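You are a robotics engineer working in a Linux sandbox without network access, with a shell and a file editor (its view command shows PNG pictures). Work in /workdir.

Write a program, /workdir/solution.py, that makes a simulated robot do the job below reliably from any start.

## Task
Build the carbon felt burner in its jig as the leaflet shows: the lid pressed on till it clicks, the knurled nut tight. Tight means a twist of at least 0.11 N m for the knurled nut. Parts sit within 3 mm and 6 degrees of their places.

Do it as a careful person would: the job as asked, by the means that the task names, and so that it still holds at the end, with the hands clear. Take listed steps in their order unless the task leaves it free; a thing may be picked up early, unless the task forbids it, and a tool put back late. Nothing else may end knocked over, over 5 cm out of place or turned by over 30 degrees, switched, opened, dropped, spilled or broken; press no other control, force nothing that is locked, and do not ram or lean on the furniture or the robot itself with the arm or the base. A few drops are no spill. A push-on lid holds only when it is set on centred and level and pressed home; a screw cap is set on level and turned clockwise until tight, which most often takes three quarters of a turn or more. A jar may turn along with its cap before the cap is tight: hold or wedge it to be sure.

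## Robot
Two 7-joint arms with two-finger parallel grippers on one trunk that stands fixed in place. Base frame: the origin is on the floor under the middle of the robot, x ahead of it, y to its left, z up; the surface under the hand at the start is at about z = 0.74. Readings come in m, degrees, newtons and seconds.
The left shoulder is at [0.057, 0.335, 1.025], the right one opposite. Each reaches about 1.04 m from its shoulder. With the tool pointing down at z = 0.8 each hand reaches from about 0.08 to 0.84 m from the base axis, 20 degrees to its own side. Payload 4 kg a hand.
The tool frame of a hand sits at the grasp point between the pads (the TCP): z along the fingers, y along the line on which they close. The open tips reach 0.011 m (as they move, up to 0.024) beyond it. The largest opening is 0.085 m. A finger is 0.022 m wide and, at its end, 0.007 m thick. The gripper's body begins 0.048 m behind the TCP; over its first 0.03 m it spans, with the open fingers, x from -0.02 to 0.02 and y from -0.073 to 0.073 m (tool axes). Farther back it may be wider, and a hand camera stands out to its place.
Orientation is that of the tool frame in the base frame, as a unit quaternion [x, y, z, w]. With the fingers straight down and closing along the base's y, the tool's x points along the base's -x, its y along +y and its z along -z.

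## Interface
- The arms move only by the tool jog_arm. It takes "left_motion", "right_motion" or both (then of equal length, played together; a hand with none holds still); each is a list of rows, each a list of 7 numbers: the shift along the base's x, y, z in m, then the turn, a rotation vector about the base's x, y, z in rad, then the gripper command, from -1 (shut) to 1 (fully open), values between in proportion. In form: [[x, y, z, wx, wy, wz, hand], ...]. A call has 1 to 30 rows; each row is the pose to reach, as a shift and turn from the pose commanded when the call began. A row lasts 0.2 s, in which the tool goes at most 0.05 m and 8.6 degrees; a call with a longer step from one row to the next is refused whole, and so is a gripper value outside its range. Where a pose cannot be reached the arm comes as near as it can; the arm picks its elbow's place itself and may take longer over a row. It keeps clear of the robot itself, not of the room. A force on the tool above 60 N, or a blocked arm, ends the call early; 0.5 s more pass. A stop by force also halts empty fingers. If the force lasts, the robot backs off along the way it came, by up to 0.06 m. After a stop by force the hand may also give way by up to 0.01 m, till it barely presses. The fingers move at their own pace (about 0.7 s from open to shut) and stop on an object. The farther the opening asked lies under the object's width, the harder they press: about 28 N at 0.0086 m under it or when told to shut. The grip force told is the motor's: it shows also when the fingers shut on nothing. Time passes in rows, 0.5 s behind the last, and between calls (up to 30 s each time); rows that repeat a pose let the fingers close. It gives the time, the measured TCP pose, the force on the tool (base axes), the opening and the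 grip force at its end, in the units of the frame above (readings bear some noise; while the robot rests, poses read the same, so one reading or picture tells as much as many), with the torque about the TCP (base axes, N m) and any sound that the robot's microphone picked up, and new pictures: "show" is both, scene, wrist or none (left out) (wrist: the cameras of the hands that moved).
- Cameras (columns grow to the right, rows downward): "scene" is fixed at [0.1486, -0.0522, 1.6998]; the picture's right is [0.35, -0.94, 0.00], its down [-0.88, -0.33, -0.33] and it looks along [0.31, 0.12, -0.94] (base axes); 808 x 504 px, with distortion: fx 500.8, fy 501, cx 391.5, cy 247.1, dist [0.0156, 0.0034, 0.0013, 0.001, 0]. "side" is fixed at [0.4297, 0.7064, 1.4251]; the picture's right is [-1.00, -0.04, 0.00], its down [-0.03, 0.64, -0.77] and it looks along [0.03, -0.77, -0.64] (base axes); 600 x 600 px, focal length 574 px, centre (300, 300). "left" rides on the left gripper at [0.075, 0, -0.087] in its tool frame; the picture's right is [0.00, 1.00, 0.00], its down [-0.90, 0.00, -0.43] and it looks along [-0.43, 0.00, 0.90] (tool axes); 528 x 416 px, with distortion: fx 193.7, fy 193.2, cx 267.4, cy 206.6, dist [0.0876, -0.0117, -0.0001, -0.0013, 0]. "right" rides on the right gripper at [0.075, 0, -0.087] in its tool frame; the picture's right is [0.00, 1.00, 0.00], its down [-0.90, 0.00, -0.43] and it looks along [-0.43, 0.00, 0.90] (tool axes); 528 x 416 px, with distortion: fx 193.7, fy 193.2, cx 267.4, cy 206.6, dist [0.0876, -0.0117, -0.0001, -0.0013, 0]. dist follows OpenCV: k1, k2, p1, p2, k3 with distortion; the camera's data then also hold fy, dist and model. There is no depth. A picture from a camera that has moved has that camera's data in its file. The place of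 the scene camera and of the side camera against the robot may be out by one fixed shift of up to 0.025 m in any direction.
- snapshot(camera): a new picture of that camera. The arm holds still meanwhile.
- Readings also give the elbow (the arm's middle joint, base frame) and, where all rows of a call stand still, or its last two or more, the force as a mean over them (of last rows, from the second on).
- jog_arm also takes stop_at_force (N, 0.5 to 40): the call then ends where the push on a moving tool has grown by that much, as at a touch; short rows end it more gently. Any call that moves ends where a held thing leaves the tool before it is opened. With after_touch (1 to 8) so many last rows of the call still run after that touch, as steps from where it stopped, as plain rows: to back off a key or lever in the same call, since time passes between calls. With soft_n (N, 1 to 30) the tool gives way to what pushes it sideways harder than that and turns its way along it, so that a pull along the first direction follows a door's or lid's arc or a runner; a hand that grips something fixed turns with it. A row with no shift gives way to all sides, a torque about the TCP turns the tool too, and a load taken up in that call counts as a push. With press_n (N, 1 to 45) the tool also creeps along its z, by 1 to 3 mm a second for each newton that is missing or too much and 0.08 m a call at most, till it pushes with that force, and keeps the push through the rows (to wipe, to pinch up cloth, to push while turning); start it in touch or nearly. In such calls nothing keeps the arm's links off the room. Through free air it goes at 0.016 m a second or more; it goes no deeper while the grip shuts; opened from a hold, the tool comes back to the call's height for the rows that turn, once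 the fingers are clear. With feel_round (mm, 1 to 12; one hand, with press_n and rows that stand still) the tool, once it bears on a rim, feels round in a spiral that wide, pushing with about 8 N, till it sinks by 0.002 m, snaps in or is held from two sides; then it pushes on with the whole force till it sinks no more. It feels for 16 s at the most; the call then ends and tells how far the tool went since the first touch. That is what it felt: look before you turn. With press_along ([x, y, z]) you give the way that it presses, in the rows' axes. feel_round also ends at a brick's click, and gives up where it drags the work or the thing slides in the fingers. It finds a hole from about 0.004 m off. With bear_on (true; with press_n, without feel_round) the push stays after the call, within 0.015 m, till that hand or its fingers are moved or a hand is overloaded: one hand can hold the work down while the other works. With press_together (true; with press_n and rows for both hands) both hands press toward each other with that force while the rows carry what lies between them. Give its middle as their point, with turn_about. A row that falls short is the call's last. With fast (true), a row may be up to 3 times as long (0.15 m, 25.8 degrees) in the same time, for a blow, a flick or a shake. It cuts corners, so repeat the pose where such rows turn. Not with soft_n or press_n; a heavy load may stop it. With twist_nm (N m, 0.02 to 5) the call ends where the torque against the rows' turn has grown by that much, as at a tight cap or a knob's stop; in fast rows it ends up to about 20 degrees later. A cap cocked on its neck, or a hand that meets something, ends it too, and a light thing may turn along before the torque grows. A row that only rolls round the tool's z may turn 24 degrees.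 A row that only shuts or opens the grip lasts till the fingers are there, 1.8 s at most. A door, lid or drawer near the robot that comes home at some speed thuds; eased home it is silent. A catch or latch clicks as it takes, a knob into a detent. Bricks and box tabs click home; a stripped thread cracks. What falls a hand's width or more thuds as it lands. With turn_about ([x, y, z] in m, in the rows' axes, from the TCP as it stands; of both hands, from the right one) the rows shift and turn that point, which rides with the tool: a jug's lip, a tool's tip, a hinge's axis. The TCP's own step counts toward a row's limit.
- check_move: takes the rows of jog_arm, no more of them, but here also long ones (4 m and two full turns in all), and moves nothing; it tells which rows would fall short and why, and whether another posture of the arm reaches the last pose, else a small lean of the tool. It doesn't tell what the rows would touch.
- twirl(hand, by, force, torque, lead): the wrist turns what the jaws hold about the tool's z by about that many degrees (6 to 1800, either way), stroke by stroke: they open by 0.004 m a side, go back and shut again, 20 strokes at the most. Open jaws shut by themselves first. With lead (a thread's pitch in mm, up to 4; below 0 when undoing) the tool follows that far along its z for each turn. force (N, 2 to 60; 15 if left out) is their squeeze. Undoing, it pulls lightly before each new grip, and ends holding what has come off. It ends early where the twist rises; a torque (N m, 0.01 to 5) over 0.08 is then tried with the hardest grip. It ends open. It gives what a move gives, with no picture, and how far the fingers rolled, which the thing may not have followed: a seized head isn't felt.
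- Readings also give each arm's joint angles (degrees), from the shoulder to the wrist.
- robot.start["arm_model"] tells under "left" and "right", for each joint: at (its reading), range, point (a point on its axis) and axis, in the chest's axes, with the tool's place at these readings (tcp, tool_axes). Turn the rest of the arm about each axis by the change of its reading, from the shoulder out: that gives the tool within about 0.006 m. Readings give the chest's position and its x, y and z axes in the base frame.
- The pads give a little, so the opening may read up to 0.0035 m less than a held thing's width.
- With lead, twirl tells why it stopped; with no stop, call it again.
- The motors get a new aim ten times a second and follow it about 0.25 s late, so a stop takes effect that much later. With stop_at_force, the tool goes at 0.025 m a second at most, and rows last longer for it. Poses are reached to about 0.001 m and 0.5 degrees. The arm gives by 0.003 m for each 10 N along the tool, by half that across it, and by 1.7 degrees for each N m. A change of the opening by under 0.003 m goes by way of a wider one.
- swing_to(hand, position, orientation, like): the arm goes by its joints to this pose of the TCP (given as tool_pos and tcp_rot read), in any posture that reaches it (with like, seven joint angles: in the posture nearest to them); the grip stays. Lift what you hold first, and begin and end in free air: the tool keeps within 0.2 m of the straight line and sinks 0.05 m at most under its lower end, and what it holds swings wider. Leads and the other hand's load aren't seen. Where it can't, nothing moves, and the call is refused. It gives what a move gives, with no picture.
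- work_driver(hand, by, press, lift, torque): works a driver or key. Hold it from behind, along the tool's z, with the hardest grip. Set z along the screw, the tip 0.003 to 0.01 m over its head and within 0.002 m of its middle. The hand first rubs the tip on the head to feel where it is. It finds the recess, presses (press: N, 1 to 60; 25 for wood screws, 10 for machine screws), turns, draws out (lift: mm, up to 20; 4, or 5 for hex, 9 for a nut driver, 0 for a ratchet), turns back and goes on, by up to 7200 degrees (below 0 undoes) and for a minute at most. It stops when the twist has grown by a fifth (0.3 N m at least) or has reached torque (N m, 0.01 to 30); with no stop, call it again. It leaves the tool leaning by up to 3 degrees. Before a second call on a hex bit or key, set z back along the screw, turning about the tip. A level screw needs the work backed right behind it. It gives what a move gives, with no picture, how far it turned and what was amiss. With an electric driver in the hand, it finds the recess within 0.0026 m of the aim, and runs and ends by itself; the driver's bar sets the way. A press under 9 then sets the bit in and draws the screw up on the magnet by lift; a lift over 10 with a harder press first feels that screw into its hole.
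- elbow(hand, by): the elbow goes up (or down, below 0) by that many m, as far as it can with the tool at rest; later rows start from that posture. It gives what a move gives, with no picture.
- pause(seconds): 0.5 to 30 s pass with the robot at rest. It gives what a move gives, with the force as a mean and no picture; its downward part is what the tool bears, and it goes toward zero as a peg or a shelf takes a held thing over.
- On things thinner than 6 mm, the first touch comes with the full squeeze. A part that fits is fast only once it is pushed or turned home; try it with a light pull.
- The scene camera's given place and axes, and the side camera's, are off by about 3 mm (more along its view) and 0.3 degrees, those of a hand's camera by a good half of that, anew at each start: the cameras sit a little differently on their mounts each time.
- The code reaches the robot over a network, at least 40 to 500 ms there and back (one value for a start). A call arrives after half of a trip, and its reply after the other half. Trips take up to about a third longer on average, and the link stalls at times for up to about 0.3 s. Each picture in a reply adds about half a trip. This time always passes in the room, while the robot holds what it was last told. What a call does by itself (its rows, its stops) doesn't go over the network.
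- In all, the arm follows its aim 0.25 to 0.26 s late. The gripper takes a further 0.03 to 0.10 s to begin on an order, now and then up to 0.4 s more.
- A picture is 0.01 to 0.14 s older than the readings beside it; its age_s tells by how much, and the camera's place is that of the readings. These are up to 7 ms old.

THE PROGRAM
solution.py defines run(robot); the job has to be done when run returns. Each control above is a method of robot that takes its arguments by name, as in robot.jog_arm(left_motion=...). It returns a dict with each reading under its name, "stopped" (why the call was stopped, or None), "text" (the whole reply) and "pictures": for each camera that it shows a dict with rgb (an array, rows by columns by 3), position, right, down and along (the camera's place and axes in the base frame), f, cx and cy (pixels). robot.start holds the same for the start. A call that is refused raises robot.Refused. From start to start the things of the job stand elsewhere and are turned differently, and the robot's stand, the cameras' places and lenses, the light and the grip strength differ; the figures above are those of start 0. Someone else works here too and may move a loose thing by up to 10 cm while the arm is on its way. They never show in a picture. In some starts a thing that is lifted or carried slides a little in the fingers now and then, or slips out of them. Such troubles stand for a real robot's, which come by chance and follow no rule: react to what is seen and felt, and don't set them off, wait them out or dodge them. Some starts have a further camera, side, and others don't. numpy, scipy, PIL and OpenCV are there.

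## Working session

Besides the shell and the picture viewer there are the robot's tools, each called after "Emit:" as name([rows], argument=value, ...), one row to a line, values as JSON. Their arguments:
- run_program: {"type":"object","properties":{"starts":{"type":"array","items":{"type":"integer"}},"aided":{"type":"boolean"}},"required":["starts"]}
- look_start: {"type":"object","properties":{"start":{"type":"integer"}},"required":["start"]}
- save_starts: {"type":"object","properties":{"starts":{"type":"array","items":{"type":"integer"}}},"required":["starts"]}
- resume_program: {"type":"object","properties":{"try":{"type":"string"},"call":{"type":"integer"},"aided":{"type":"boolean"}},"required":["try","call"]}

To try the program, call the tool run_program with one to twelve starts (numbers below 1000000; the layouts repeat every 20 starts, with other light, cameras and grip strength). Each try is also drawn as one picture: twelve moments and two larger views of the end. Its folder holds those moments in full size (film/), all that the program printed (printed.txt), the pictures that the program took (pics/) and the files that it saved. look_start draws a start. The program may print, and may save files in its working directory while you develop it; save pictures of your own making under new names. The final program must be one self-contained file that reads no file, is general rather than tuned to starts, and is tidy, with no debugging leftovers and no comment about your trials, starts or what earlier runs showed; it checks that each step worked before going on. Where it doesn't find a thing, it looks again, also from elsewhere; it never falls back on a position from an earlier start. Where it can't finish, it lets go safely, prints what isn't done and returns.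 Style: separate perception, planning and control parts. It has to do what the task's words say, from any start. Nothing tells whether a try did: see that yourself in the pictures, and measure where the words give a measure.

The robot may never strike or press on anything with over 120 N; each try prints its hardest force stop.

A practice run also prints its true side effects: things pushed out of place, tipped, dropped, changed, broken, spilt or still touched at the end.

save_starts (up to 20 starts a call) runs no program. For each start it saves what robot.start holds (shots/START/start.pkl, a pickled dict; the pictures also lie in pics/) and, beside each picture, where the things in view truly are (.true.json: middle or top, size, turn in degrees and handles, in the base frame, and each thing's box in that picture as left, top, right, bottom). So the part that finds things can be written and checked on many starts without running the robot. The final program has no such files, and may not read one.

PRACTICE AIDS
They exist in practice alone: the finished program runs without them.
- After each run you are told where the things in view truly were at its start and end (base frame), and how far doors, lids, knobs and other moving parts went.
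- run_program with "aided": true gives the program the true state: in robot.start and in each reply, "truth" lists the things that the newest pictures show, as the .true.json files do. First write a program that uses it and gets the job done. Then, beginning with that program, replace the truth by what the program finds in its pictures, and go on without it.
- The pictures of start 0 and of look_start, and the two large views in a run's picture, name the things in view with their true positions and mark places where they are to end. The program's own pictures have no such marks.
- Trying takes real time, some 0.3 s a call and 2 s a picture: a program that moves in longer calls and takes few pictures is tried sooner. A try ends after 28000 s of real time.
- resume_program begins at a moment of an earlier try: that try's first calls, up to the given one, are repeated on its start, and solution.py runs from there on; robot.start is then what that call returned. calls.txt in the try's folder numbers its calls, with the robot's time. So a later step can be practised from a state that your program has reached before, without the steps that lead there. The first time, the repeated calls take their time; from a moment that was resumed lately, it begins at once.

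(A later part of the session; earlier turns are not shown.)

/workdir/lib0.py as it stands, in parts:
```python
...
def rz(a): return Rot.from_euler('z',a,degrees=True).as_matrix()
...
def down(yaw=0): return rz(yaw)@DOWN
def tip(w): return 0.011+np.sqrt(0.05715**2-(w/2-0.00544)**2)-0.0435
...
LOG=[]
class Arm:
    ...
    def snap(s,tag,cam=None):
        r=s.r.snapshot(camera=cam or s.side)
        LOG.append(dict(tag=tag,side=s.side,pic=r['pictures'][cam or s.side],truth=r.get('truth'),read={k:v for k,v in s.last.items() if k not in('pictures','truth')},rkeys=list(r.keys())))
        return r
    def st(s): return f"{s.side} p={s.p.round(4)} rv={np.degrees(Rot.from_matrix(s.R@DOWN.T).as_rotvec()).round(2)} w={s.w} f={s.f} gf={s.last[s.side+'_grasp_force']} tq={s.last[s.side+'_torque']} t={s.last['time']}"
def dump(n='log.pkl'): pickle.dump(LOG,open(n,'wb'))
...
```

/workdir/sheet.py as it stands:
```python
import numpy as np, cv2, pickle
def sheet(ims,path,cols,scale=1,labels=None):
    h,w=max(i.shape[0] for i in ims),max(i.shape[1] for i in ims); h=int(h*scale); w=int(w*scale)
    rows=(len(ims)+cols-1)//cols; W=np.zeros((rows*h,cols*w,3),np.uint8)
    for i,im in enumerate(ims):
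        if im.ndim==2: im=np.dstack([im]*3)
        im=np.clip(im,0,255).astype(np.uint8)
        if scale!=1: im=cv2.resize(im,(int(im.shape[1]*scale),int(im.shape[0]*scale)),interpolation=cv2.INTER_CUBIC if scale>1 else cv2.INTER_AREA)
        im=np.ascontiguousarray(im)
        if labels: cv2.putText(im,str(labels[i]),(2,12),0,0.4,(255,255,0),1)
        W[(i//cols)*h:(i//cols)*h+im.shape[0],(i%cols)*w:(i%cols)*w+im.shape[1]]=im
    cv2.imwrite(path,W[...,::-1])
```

View /workdir/v/a.png

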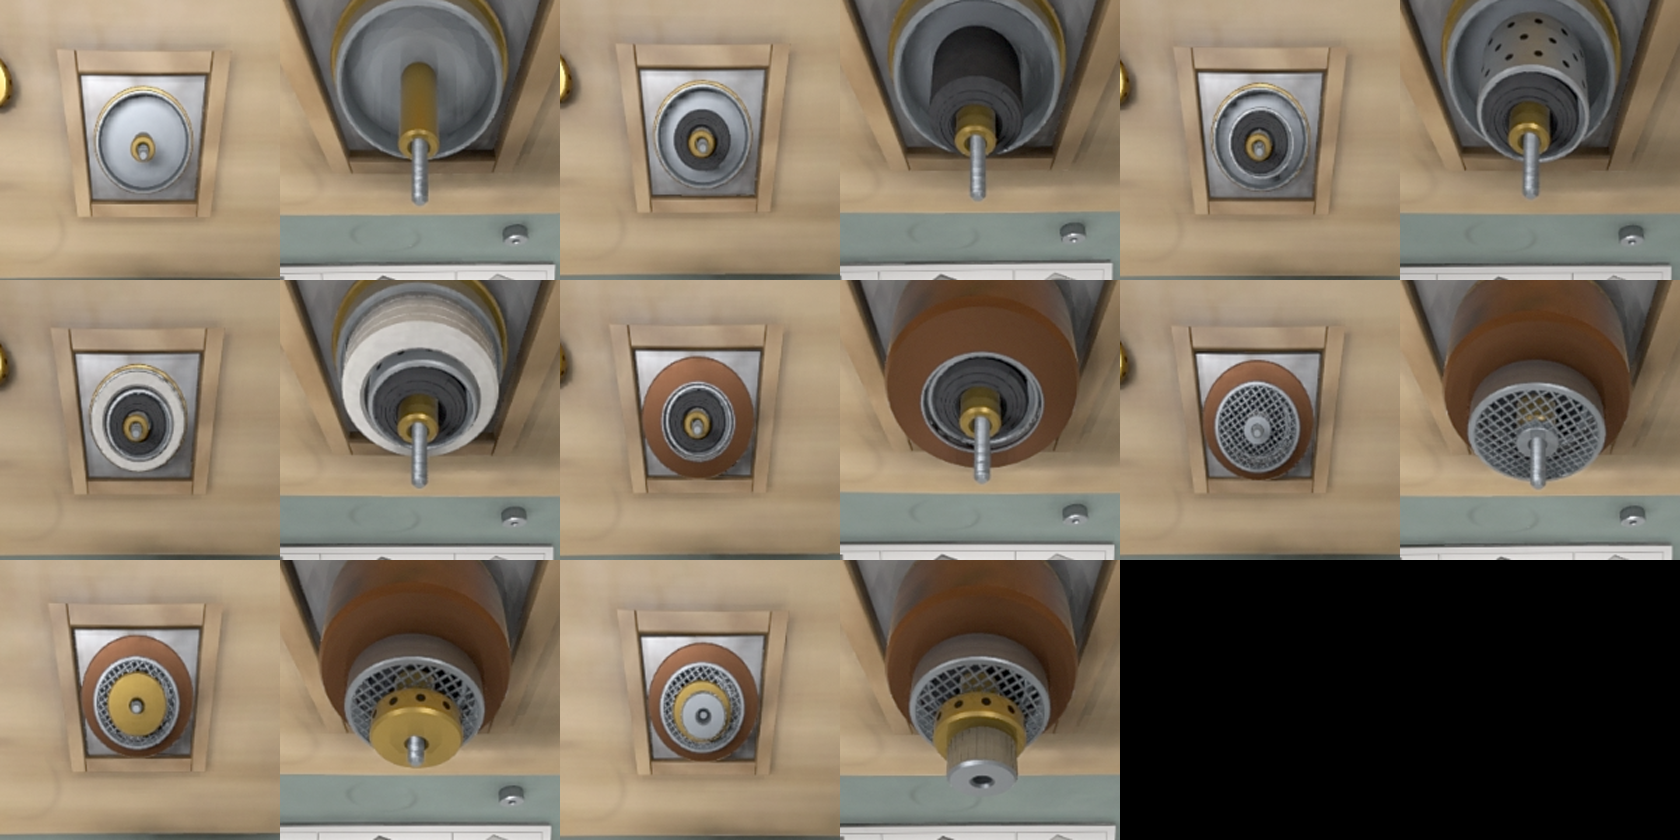

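View /workdir/v/b.png

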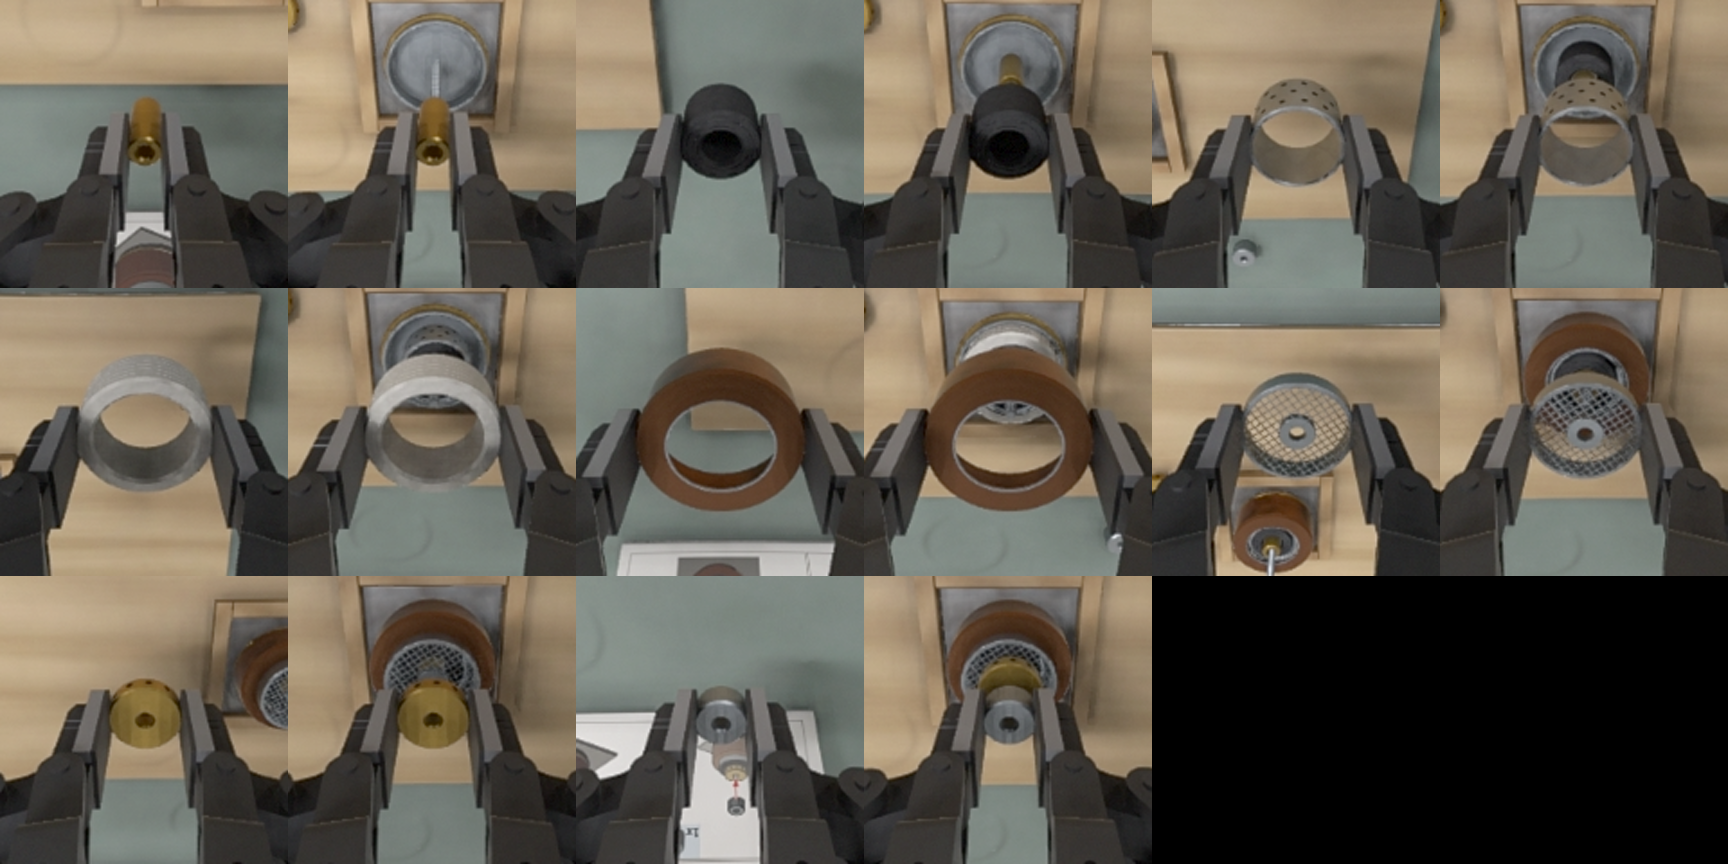

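```bash
cd /workdir
cat > solution.py <<'EOF'
import sys; sys.path.insert(0,'/workdir')
from lib0 import *
PARTS=['brass core tube','carbon felt coil','drilled inner wall','white wick ring','gauze cover','brass flame spreader','brown burner lid','knurled nut']
def run(robot):
  try:
    T={t['name']:t for t in robot.start['truth']}
    L=Arm(robot,'left'); R=Arm(robot,'right')
    def go(A,p,Rt,tag=None,hold=2):
        A.go(p,Rt,hold=hold if tag else 0)
        e=np.linalg.norm(A.p-p); ea=np.degrees(Rot.from_matrix(A.R@Rt.T).magnitude())
        if e>0.005 or ea>2: print('SHORT',tag,np.round(p,3),A.st(),A.last[A.side+'_joint angles'])
        if tag:
            r=A.snap(tag)
            for t in r['truth']: T[t['name']]=t
    park=lambda A,s: go(A,[0.33,s*0.42,1.05],down(s*20))
    park(R,-1); park(L,1); L.snap('scene','scene')
    for t in LOG[-1]['truth']: T[t['name']]=t
    tin=np.array(T['burner tin']['centre'])
    for A,s in ((L,1),(R,-1)):
        go(A,[0.42,s*0.10,1.05],down(0),'first')
        for dx,dy in ((-0.10,0.22),(0.04,0.22),(0.04,0.06),(-0.10,0.06)):
            go(A,[tin[0]+dx,tin[1]+s*dy,0.92],down(0),'survey')
        for yaw,dx,dy,z in ((0,0.03,0.05,0.85),(0,0.03,-0.05,0.85),(90,0.03,0,0.845),(170,0.03,0.04,0.85),(170,0.03,-0.04,0.85)):
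            go(A,tin*[1,1,0]+rz(s*yaw)@[dx,dy,z],down(s*yaw),'calib')
        go(A,[tin[0],tin[1],0.85],down(s*85)); go(A,[tin[0],tin[1],0.85],down(0))
        for n in PARTS:
            if n not in T: print('missing',n); continue
            c=np.array(T[n]['centre'])
            if s*c[1]<0 or (c[1]==0 and s<0): continue
            z=0.835 if np.linalg.norm((c-tin)[:2])<0.15 else 0.815
            go(A,[c[0]+0.02,c[1]+0.05,0.84],down(0))
            go(A,[c[0]+0.02,c[1]+0.05,z],down(0),'look '+n)
            go(A,[c[0]+0.02,c[1]-0.05,z],down(0),'look '+n)
            go(A,[c[0],c[1],0.825 if np.linalg.norm((c-tin)[:2])<0.10 else 0.805],down(0),'pre '+n)
            go(A,[c[0],c[1],0.84],down(0))
        go(A,A.p+[0,0,0.06],down(0)); park(A,s)
  finally: dump()
EOF
```

```text
(no output)
```

Emit:
run_program(starts=[20,21,22,24,29,30,31,33], aided=true)

```text
start 20: the program ran to its end; ended at 144 s after 115 calls; force stops 0; side effects: none; picture: runs/007_start20/film.png
truly, at the start (base frame, m): brass core tube middle [0.488, 0.154, 0.768], turned 41.0 degrees; carbon felt coil middle [0.326, 0.175, 0.764], turned 50.0 degrees; drilled inner wall middle [0.44, 0.116, 0.764], turned 150.0 degrees; white wick ring middle [0.543, 0.227, 0.758], turned -2.0 degrees; gauze cover middle [0.347, -0.107, 0.756], turned -115.0 degrees; brass flame spreader middle [0.586, 0.044, 0.749], turned -20.0 degrees; brown burner lid middle [0.593, -0.023, 0.758], turned -10.0 degrees; knurled nut middle [0.585, -0.125, 0.75], turned 106.0 degrees; burner tin middle [0.475, 0.0, 0.78], turned -90.0 degrees; felt burner project board middle [0.445, 0.0, 0.752], turned -90.0 degrees; red lead middle [0.584, 0.46, 0.743]; felt burner leaflet middle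 [0.793, 0.076, 0.873], turned -105.0 degrees; red plug middle [0.702, 0.43, 0.746], turned -90.0 degrees
truly, at the end (base frame, m): brass core tube middle [0.488, 0.154, 0.768], turned 41.0 degrees; carbon felt coil middle [0.326, 0.175, 0.764], turned 50.0 degrees; drilled inner wall middle [0.44, 0.116, 0.764], turned 150.0 degrees; white wick ring middle [0.543, 0.227, 0.758], turned -2.0 degrees; gauze cover middle [0.347, -0.107, 0.756], turned -115.0 degrees; brass flame spreader middle [0.586, 0.044, 0.749], turned -20.0 degrees; brown burner lid middle [0.593, -0.023, 0.758], turned -10.0 degrees; knurled nut middle [0.585, -0.125, 0.75], turned 106.0 degrees; red lead middle [0.584, 0.46, 0.743]; grey lead middle [0.584, 0.6, 0.742]

start 21: the program ran to its end; ended at 127 s after 115 calls; force stops 0; side effects: none; picture: runs/007_start21/film.png
truly, at the start (base frame, m): brass core tube middle [0.39, -0.065, 0.768], turned -31.0 degrees; carbon felt coil middle [0.604, 0.18, 0.752], turned 104.0 degrees; drilled inner wall middle [0.345, 0.054, 0.752], turned 86.0 degrees; white wick ring middle [0.637, 0.037, 0.759], turned 103.0 degrees; gauze cover middle [0.458, 0.168, 0.753], turned -41.0 degrees; brass flame spreader middle [0.588, -0.133, 0.757], turned -40.0 degrees; brown burner lid middle [0.41, -0.134, 0.762], turned -157.0 degrees; knurled nut middle [0.64, -0.067, 0.75], turned 98.0 degrees; burner tin middle [0.525, -0.05, 0.78], turned -90.0 degrees; felt burner project board middle [0.495, -0.05, 0.752], turned -90.0 degrees; red lead middle [0.634, 0.41, 0.743]; red plug middle [0.752, 0.38, 0.746], turned -90.0 degrees; red plug middle [0.752, 0.44, 0.746], turned -90.0 degrees
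truly, at the end (base frame, m): brass core tube middle [0.39, -0.065, 0.768], turned -31.0 degrees; carbon felt coil middle [0.604, 0.18, 0.752], turned 104.0 degrees; drilled inner wall middle [0.345, 0.054, 0.752], turned 86.0 degrees; white wick ring middle [0.637, 0.037, 0.759], turned 103.0 degrees; gauze cover middle [0.458, 0.168, 0.753], turned -41.0 degrees; brass flame spreader middle [0.588, -0.133, 0.757], turned -40.0 degrees; brown burner lid middle [0.41, -0.134, 0.762], turned -157.0 degrees; knurled nut middle [0.64, -0.067, 0.75], turned 98.0 degrees; red lead middle [0.634, 0.41, 0.743]

start 22: the program ran to its end; ended at 164 s after 115 calls; force stops 0; side effects: none; picture: runs/007_start22/film.png
truly, at the start (base frame, m): brass core tube middle [0.614, 0.124, 0.756], turned -51.0 degrees; carbon felt coil middle [0.518, 0.156, 0.764], turned 157.0 degrees; drilled inner wall middle [0.299, -0.08, 0.758], turned 125.0 degrees; white wick ring middle [0.51, -0.219, 0.76], turned 98.0 degrees; gauze cover middle [0.616, 0.029, 0.744], turned 95.0 degrees; brass flame spreader middle [0.323, 0.004, 0.757], turned -40.0 degrees; brown burner lid middle [0.552, -0.108, 0.762], turned 30.0 degrees; knurled nut middle [0.323, -0.19, 0.758], turned 21.0 degrees; burner tin middle [0.475, 0.0, 0.78], turned -90.0 degrees; felt burner project board middle [0.445, 0.0, 0.752], turned -90.0 degrees; red lead middle [0.584, 0.46, 0.743]; red plug middle [0.702, 0.43, 0.746], turned -90.0 degrees; felt burner leaflet middle [0.755, -0.11, 0.873], turned -91.0 degrees; red plug middle [0.702, 0.49, 0.746], turned -90.0 degrees
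truly, at the end (base frame, m): brass core tube middle [0.614, 0.124, 0.756], turned -51.0 degrees; carbon felt coil middle [0.518, 0.156, 0.764], turned 157.0 degrees; drilled inner wall middle [0.299, -0.08, 0.758], turned 125.0 degrees; white wick ring middle [0.51, -0.219, 0.76], turned 98.0 degrees; gauze cover middle [0.616, 0.029, 0.744], turned 95.0 degrees; brass flame spreader middle [0.323, 0.004, 0.757], turned -40.0 degrees; brown burner lid middle [0.552, -0.108, 0.762], turned 30.0 degrees; knurled nut middle [0.323, -0.19, 0.758], turned 21.0 degrees; red lead middle [0.584, 0.46, 0.743]; grey lead middle [0.584, 0.6, 0.742]

start 24: the program ran to its end; ended at 121 s after 115 calls; force stops 0; side effects: none; picture: runs/007_start24/film.png
truly, at the start (base frame, m): brass core tube middle [0.555, -0.216, 0.768], turned -9.0 degrees; carbon felt coil middle [0.561, 0.101, 0.764], turned -137.0 degrees; drilled inner wall middle [0.336, -0.174, 0.752], turned -98.0 degrees; white wick ring middle [0.474, 0.133, 0.757], turned -161.0 degrees; gauze cover middle [0.482, -0.333, 0.744], turned 117.0 degrees; brass flame spreader middle [0.449, -0.145, 0.757], turned -76.0 degrees; brown burner lid middle [0.645, 0.048, 0.758], turned -36.0 degrees; knurled nut middle [0.675, -0.209, 0.746], turned 40.0 degrees; burner tin middle [0.525, -0.1, 0.78], turned -90.0 degrees; felt burner project board middle [0.495, -0.1, 0.752], turned -90.0 degrees; cork sanding block middle [0.815, -0.67, 0.756], turned -67.0 degrees
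truly, at the end (base frame, m): brass core tube middle [0.555, -0.216, 0.768], turned -9.0 degrees; carbon felt coil middle [0.561, 0.101, 0.764], turned -137.0 degrees; drilled inner wall middle [0.336, -0.174, 0.752], turned -98.0 degrees; white wick ring middle [0.474, 0.133, 0.757], turned -161.0 degrees; gauze cover middle [0.482, -0.333, 0.744], turned 117.0 degrees; brass flame spreader middle [0.449, -0.145, 0.757], turned -76.0 degrees; brown burner lid middle [0.645, 0.048, 0.758], turned -36.0 degrees; knurled nut middle [0.675, -0.209, 0.746], turned 40.0 degrees; red lead middle [0.634, 0.36, 0.743]; grey lead middle [0.634, 0.5, 0.742]
SHORT None [0.33 0.42 1.05] left p=[0.3285 0.4137 1.0507] rv=[-0.12 -0.23 19.81] w=0.0852 f=[0.1 1.  0.5] gf=0.2 tq=[0.06, -0.02, 0.01] t=6.3 [9.9, -4.2, 25.9, 109.4, 1.7, 74.2, 175.7]
SHORT first [0.42 0.1  1.05] left p=[0.4185 0.1048 1.0492] rv=[-0.11  0.34  0.34] w=0.0852 f=[-0.6  0.5  0.4] gf=0.0 tq=[0.05, 0.02, -0.02] t=9.0 [32.8, 16.3, 1.3, 86.6, -0.6, 77.4, 148.4]
SHORT survey [0.565 0.12  0.92 ] left p=[0.569  0.1202 0.9233] rv=[ 0.11 -0.11 -0.23] w=0.0852 f=[0.4 0.5 0.7] gf=0.1 tq=[0.04, 0.0, 0.01] t=12.7 [24.2, 38.2, 3.3, 74.8, -2.1, 67.0, 159.4]
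SHORT None [0.581 0.151 0.84 ] left p=[0.5798 0.1515 0.8351] rv=[-0.34  0.11 -0.34] w=0.0852 f=[-0.9 -0.4  0.1] gf=0.0 tq=[0.07, -0.02, 0.02] t=36.5 [19.1, 44.2, 0.9, 81.2, -1.2, 54.6, 162.4]
SHORT calib [ 0.555 -0.05   0.85 ] right p=[ 0.5525 -0.0527  0.8549] rv=[-0.11  0.11  0.11] w=0.0851 f=[-0.1 -0.1 -0.2] gf=0.0 tq=[0.01, 0.0, 0.01] t=73.7 [63.3, 67.9, 83.5, 77.8, -66.9, 88.7, -166.9]
SHORT calib [ 0.525 -0.13   0.845] right p=[ 0.5466 -0.1431  0.8473] rv=[  0.    -0.23 -28.02] w=0.0851 f=[ 0.1  0.9 -0.4] gf=0.0 tq=[-0.04, 0.02, -0.02] t=77.6 [55.8, 90.2, 117.4, 88.9, -90.9, 117.2, -175.2]
SHORT calib [ 0.502 -0.145  0.85 ] right p=[ 0.5468 -0.143   0.8477] rv=[  0.23  -0.12 -28.02] w=0.0851 f=[-0.1  0.3  0.5] gf=0.1 tq=[-0.02, 0.02, 0.0] t=78.5 [55.8, 90.1, 117.4, 88.9, -90.9, 117.3, -175.1]
SHORT calib [ 0.489 -0.066  0.85 ] right p=[ 0.5468 -0.1431  0.8476] rv=[  0.23  -0.12 -28.02] w=0.0851 f=[ 0.7  0.5 -0.3] gf=0.0 tq=[-0.04, 0.0, -0.02] t=79.4 [55.8, 90.1, 117.4, 88.9, -90.9, 117.3, -175.1]
SHORT None [ 0.525 -0.1    0.85 ] right p=[ 0.5468 -0.1431  0.8476] rv=[  0.23  -0.12 -28.02] w=0.0851 f=[-0.3  0.4 -0.1] gf=0.1 tq=[0.0, -0.01, 0.0] t=80.4 [55.8, 90.1, 117.4, 88.9, -90.9, 117.3, -175.1]
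SHORT None [ 0.33 -0.42  1.05] right p=[ 0.3277 -0.4161  1.0471] rv=[  0.12  -0.23 -19.81] w=0.0851 f=[-1.   0.3  0.4] gf=0.0 tq=[0.01, -0.01, 0.01] t=120.9 [52.5, 41.9, 123.6, 110.8, -34.2, 94.7, -123.7]

start 29: the program ran to its end; ended at 152 s after 115 calls; force stops 0; side effects: none; picture: runs/007_start29/film.png
truly, at the start (base frame, m): brass core tube middle [0.544, -0.111, 0.746], turned -90.0 degrees; carbon felt coil middle [0.407, -0.138, 0.764], turned -173.0 degrees; drilled inner wall middle [0.243, -0.052, 0.752], turned -97.0 degrees; white wick ring middle [0.515, -0.213, 0.763], turned 24.0 degrees; gauze cover middle [0.434, -0.353, 0.744], turned -53.0 degrees; brass flame spreader middle [0.522, -0.033, 0.757], turned -31.0 degrees; brown burner lid middle [0.459, 0.139, 0.762], turned 179.0 degrees; knurled nut middle [0.293, 0.059, 0.758], turned 60.0 degrees; burner tin middle [0.425, -0.05, 0.78], turned -90.0 degrees; felt burner leaflet middle [0.687, -0.111, 0.873], turned -90.0 degrees; felt burner project board middle [0.395, -0.05, 0.752], turned -90.0 degrees; red plug middle [0.652, 0.38, 0.746], turned -90.0 degrees; red lead middle [0.534, 0.41, 0.743]; red plug middle [0.652, 0.44, 0.746], turned -90.0 degrees
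truly, at the end (base frame, m): brass core tube middle [0.544, -0.111, 0.746], turned -90.0 degrees; carbon felt coil middle [0.407, -0.138, 0.764], turned -173.0 degrees; drilled inner wall middle [0.243, -0.052, 0.752], turned -97.0 degrees; white wick ring middle [0.515, -0.213, 0.763], turned 24.0 degrees; gauze cover middle [0.434, -0.353, 0.744], turned -53.0 degrees; brass flame spreader middle [0.522, -0.033, 0.757], turned -31.0 degrees; brown burner lid middle [0.459, 0.139, 0.762], turned 179.0 degrees; knurled nut middle [0.293, 0.059, 0.758], turned 60.0 degrees; red lead middle [0.534, 0.41, 0.743]; grey lead middle [0.534, 0.55, 0.742]; red plug middle [0.652, 0.44, 0.746], turned -90.0 degrees; red plug middle [0.652, 0.38, 0.746], turned -90.0 degrees

start 30: the program ran to its end; ended at 186 s after 115 calls; force stops 0; side effects: none; picture: runs/007_start30/film.png
truly, at the start (base frame, m): brass core tube middle [0.506, -0.051, 0.768], turned -75.0 degrees; carbon felt coil middle [0.481, 0.017, 0.764], turned 12.0 degrees; drilled inner wall middle [0.537, 0.199, 0.764], turned 16.0 degrees; white wick ring middle [0.516, 0.096, 0.763], turned 31.0 degrees; gauze cover middle [0.522, -0.152, 0.756], turned -158.0 degrees; brass flame spreader middle [0.491, -0.265, 0.745], turned -82.0 degrees; brown burner lid middle [0.401, -0.034, 0.759], turned 44.0 degrees; knurled nut middle [0.702, -0.197, 0.746], turned -63.0 degrees; burner tin middle [0.575, 0.0, 0.78], turned -90.0 degrees; felt burner project board middle [0.545, 0.0, 0.752], turned -90.0 degrees; red lead middle [0.684, 0.46, 0.743]
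truly, at the end (base frame, m): brass core tube middle [0.506, -0.051, 0.768], turned -75.0 degrees; carbon felt coil middle [0.481, 0.017, 0.764], turned 12.0 degrees; drilled inner wall middle [0.537, 0.199, 0.764], turned 16.0 degrees; white wick ring middle [0.516, 0.096, 0.763], turned 31.0 degrees; gauze cover middle [0.522, -0.152, 0.756], turned -158.0 degrees; brass flame spreader middle [0.491, -0.265, 0.745], turned -82.0 degrees; brown burner lid middle [0.401, -0.034, 0.759], turned 44.0 degrees; knurled nut middle [0.702, -0.197, 0.746], turned -63.0 degrees
SHORT look carbon felt coil [ 0.501 -0.033  0.835] left p=[ 0.5062 -0.033   0.8332] rv=[0.11 0.34 0.  ] w=0.0852 f=[ 0.7  0.4 -0.3] gf=0.1 tq=[0.05, -0.02, -0.02] t=54.3 [14.1, 59.9, -55.5, 73.2, 48.7, 71.3, 109.5]
SHORT None [0.33 0.42 1.05] left p=[0.3298 0.4251 1.0494] rv=[-0.12 -0.12 19.7 ] w=0.0852 f=[-0.7  0.5  0.1] gf=0.0 tq=[0.01, 0.03, 0.02] t=86.6 [-91.9, 31.4, -107.0, 106.7, 30.0, 84.2, 139.2]
SHORT None [ 0.722 -0.147  0.84 ] right p=[ 0.7197 -0.1437  0.8454] rv=[-0.34  0.11  0.  ] w=0.0852 f=[-0.2  0.2  0.2] gf=0.0 tq=[0.0, -0.04, -0.01] t=171.8 [4.5, 70.1, -50.1, 35.3, 46.5, 86.2, 149.2]

start 31: the program ran to its end; ended at 125 s after 115 calls; force stops 0; side effects: none; picture: runs/007_start31/film.png
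truly, at the start (base frame, m): brass core tube middle [0.298, 0.19, 0.756], turned -9.0 degrees; carbon felt coil middle [0.237, 0.024, 0.752], turned -33.0 degrees; drilled inner wall middle [0.274, -0.178, 0.764], turned -161.0 degrees; white wick ring middle [0.411, -0.143, 0.763], turned 56.0 degrees; gauze cover middle [0.365, 0.164, 0.755], turned -67.0 degrees; brass flame spreader middle [0.303, -0.274, 0.745], turned -17.0 degrees; brown burner lid middle [0.578, -0.016, 0.75], turned 23.0 degrees; knurled nut middle [0.564, -0.102, 0.746], turned 25.0 degrees; burner tin middle [0.425, -0.05, 0.78], turned -90.0 degrees; felt burner project board middle [0.395, -0.05, 0.752], turned -90.0 degrees; felt burner leaflet middle [0.75, -0.002, 0.873], turned -91.0 degrees; red lead middle [0.534, 0.41, 0.743]; red plug middle [0.652, 0.38, 0.746], turned -90.0 degrees; red plug middle [0.652, 0.44, 0.746], turned -90.0 degrees; grey lead middle [0.534, 0.55, 0.742]
truly, at the end (base frame, m): brass core tube middle [0.298, 0.19, 0.756], turned -9.0 degrees; carbon felt coil middle [0.237, 0.024, 0.752], turned -33.0 degrees; drilled inner wall middle [0.274, -0.178, 0.764], turned -161.0 degrees; white wick ring middle [0.411, -0.143, 0.763], turned 56.0 degrees; gauze cover middle [0.365, 0.164, 0.755], turned -67.0 degrees; brass flame spreader middle [0.303, -0.274, 0.745], turned -17.0 degrees; brown burner lid middle [0.578, -0.016, 0.75], turned 23.0 degrees; knurled nut middle [0.564, -0.102, 0.746], turned 25.0 degrees; red lead middle [0.534, 0.41, 0.743]; grey lead middle [0.534, 0.55, 0.742]; red plug middle [0.652, 0.44, 0.746], turned -90.0 degrees; red plug middle [0.652, 0.38, 0.746], turned -90.0 degrees

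start 33: the program ran to its end; ended at 136 s after 115 calls; force stops 0; side effects: none; picture: runs/007_start33/film.png
truly, at the start (base frame, m): brass core tube middle [0.253, 0.019, 0.756], turned 72.0 degrees; carbon felt coil middle [0.267, -0.111, 0.764], turned 99.0 degrees; drilled inner wall middle [0.538, 0.108, 0.759], turned 96.0 degrees; white wick ring middle [0.393, 0.235, 0.751], turned 30.0 degrees; gauze cover middle [0.471, -0.246, 0.744], turned -49.0 degrees; brass flame spreader middle [0.287, 0.126, 0.757], turned -57.0 degrees; brown burner lid middle [0.292, -0.255, 0.75], turned 123.0 degrees; knurled nut middle [0.227, 0.07, 0.746], turned -49.0 degrees; burner tin middle [0.425, 0.0, 0.78], turned -90.0 degrees; felt burner project board middle [0.395, 0.0, 0.752], turned -90.0 degrees; felt burner leaflet middle [0.754, -0.031, 0.873], turned -74.0 degrees; red plug middle [0.652, 0.43, 0.746], turned -90.0 degrees; red lead middle [0.534, 0.46, 0.743]
truly, at the end (base frame, m): brass core tube middle [0.253, 0.019, 0.756], turned 72.0 degrees; carbon felt coil middle [0.267, -0.111, 0.764], turned 99.0 degrees; drilled inner wall middle [0.538, 0.108, 0.759], turned 96.0 degrees; white wick ring middle [0.393, 0.235, 0.751], turned 30.0 degrees; gauze cover middle [0.471, -0.246, 0.744], turned -49.0 degrees; brass flame spreader middle [0.287, 0.126, 0.757], turned -57.0 degrees; brown burner lid middle [0.292, -0.255, 0.75], turned 123.0 degrees; knurled nut middle [0.227, 0.07, 0.746], turned -49.0 degrees; red lead middle [0.534, 0.46, 0.743]; grey lead middle [0.534, 0.6, 0.742]; red plug middle [0.652, 0.43, 0.746], turned -90.0 degrees; red plug middle [0.652, 0.49, 0.746], turned -90.0 degrees
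```

```bash
cd /workdir; python3 -c "
import pickle,numpy as np
for s in range(20):
    d=pickle.load(open(f'shots/{s}/start.pkl','rb'))
    print(s,d['left_tool_pos'],np.round(d['left_joint angles']).astype(int),d['right_tool_pos'],np.round(d['right_joint angles']).astype(int),d['chest position'],list(d['pictures'])[3:], np.abs(d['left_tcp_rot']).round(2)[1], np.abs(d['right_tcp_rot']).round(2)[1])
for s in (20,21,22,24,29,30,31,33):
    L=pickle.load(open(f'runs/007_start{s}/log.pkl','rb'))
    print(s,[ (np.round(l['read'][l['side']+'_joint angles']).astype(int).tolist()) for l in L if l['tag']=='first'], list(pickle.load(open(f'shots/{s-20}/start.pkl','rb'))['left_joint angles'])[:2])
"; python3 -c "
from sheet import *
ims=[]
for s in (20,21,24,29):
    L=pickle.load(open(f'runs/007_start{s}/log.pkl','rb'))
    ims+=[cv2.resize(L[0]['pic']['rgb'],(528,330))]+[l['pic']['rgb'] for l in L if l['tag'] in('first','survey')][:3:2]+[l['pic']['rgb'] for l in L if l['tag'] in('first','survey')][8:9]
sheet(ims,'v/a.png',4,0.85)
"
```

```text
0 [0.4852, 0.2452, 1.0817] [-29  30 -68  78  28  89 143] [0.5197, -0.1589, 1.0128] [ -3  32 -39  77  20  78 144] [-0.0, -0.0001, 1.025] ['side'] 1.0 1.0
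1 [0.4223, 0.1817, 1.0864] [ -5  14 -35  86   8  83 150] [0.494, -0.2274, 1.0312] [-25  33 -65  84  30  82 140] [-0.0001, 0.0, 1.0248] ['side'] 1.0 1.0
2 [0.4985, 0.2162, 1.049] [ -4  23 -28  80  10  80 156] [0.4874, -0.2409, 1.0609] [-28  31 -67  81  28  86 142] [-0.0001, -0.0001, 1.0249] ['side'] 1.0 1.0
3 [0.4522, 0.4186, 1.048] [  31   19   60   92  -16   78 -149] [0.3756, -0.0231, 1.0598] [ 42  18  -3  82   1  80 135] [0.0, 0.0, 1.0247] ['side'] 1.0 1.0
4 [0.5391, 0.0691, 1.0785] [ 18  35 -22  54  13  93 144] [0.4482, -0.4383, 1.0843] [  28   17   60   87  -15   85 -148] [-0.0, -0.0001, 1.0248] ['side'] 1.0 1.0
5 [0.4635, 0.2836, 1.0364] [-38  28 -68  90  26  80 147] [0.4507, -0.0908, 1.0662] [ 19  22 -19  77   7  82 143] [0.0, 0.0001, 1.0249] ['side'] 1.0 1.0
6 [0.4153, 0.1975, 1.0815] [-31  25 -76  88  24  86 134] [0.438, -0.1398, 1.0947] [  4  18 -32  79   9  86 145] [0.0, -0.0002, 1.0248] ['side'] 1.0 1.0
7 [0.4101, 0.2081, 1.0953] [-35  27 -84  87  27  90 132] [0.4234, -0.1795, 1.0794] [-12  16 -46  86  12  82 146] [-0.0001, 0.0, 1.0248] ['side'] 1.0 1.0
8 [0.5007, 0.3227, 1.0154] [-36  31 -60  87  27  78 154] [0.5235, -0.1454, 1.0156] [  0  32 -38  75  20  79 143] [-0.0002, 0.0002, 1.0247] ['side'] 1.0 1.0
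9 [0.5218, 0.1516, 0.9935] [ -2  33 -40  79  21  76 142] [0.4848, -0.3751, 1.0765] [  35   22   61   83  -20   86 -154] [0.0, 0.0, 1.0247] ['side'] 1.0 1.0
10 [0.4908, 0.2331, 0.9938] [-13  25 -38  90  16  70 152] [0.4841, -0.2469, 1.0742] [-29  30 -68  80  28  88 143] [-0.0, -0.0001, 1.0247] ['side'] 1.0 1.0
11 [0.4294, 0.1648, 1.0856] [ -5  17 -40  84  11  84 145] [0.4393, -0.1358, 1.09] [  5  18 -32  79  10  85 144] [0.0002, -0.0002, 1.0249] ['side'] 1.0 1.0
12 [0.5205, 0.1561, 1.0062] [  1  30 -33  78  16  76 146] [0.4642, -0.2829, 1.0128] [-40  35 -77  93  34  80 139] [0.0001, -0.0, 1.0248] ['side'] 1.0 1.0
13 [0.4478, 0.1044, 1.0313] [ 14  22 -24  84   9  76 142] [0.4794, -0.2558, 1.0133] [-33  34 -70  90  32  79 140] [-0.0001, -0.0002, 1.0249] ['side'] 1.0 1.0
14 [0.4703, 0.2723, 1.0318] [-32  26 -60  90  23  78 150] [0.4264, -0.1719, 1.084] [-10  17 -45  85  12  83 145] [0.0, -0.0001, 1.0245] ['side'] 1.0 1.0
15 [0.4113, 0.2055, 1.0769] [ -6  11 -30  90   5  80 155] [0.5035, -0.2042, 1.0199] [-16  31 -53  82  25  79 143] [0.0, -0.0, 1.0248] ['side'] 1.0 1.0
16 [0.5315, 0.1132, 0.9969] [  6  35 -34  73  19  78 141] [0.5055, -0.3785, 1.0483] [  35   29   68   84  -27   85 -147] [-0.0001, -0.0002, 1.0247] ['side'] 1.0 1.0
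17 [0.479, 0.2565, 1.0374] [-18  22 -41  87  14  77 156] [0.529, -0.1235, 1.0161] [  2  34 -39  72  21  80 140] [0.0, -0.0, 1.0248] ['side'] 1.0 1.0
18 [0.4734, 0.2668, 1.0169] [ -8  18 -22  92   7  72 164] [0.509, -0.1906, 1.0152] [-13  32 -51  81  25  79 142] [0.0, -0.0002, 1.0247] ['side'] 1.0 1.0
19 [0.4837, 0.2477, 1.0296] [ -7  20 -25  87   8  75 161] [0.426, -0.1728, 1.093] [-10  17 -46  83  12  85 145] [-0.0001, 0.0, 1.0249] ['side'] 1.0 1.0
20 [[-9, 30, -68, 84, 28, 84, 121], [39, 17, 9, 86, -2, 78, 150]] [-28.9, 30.3]
21 [[-10, 32, -71, 84, 30, 85, 119], [44, 17, 16, 86, -5, 78, 152]] [-4.8, 13.8]
22 [[-9, 32, -70, 84, 30, 85, 119], [45, 17, 17, 86, -4, 78, 152]] [-3.9, 22.6]
24 [[33, 16, 1, 87, -1, 77, 148], [80, 51, 107, 88, -50, 105, -161]] [18.4, 35.1]
29 [[-9, 32, -70, 84, 30, 85, 119], [-10, 32, -70, 85, 30, 84, 119]] [-2.1, 33.1]
30 [[-10, 32, -70, 85, 30, 84, 120], [-8, 31, -68, 84, 29, 85, 120]] [-12.9, 25.3]
31 [[-9, 30, -68, 85, 28, 84, 121], [-9, 32, -70, 84, 30, 85, 119]] [-5.4, 16.8]
33 [[-10, 33, -73, 84, 32, 86, 118], [-10, 33, -72, 84, 31, 86, 118]] [13.7, 22.1]
```

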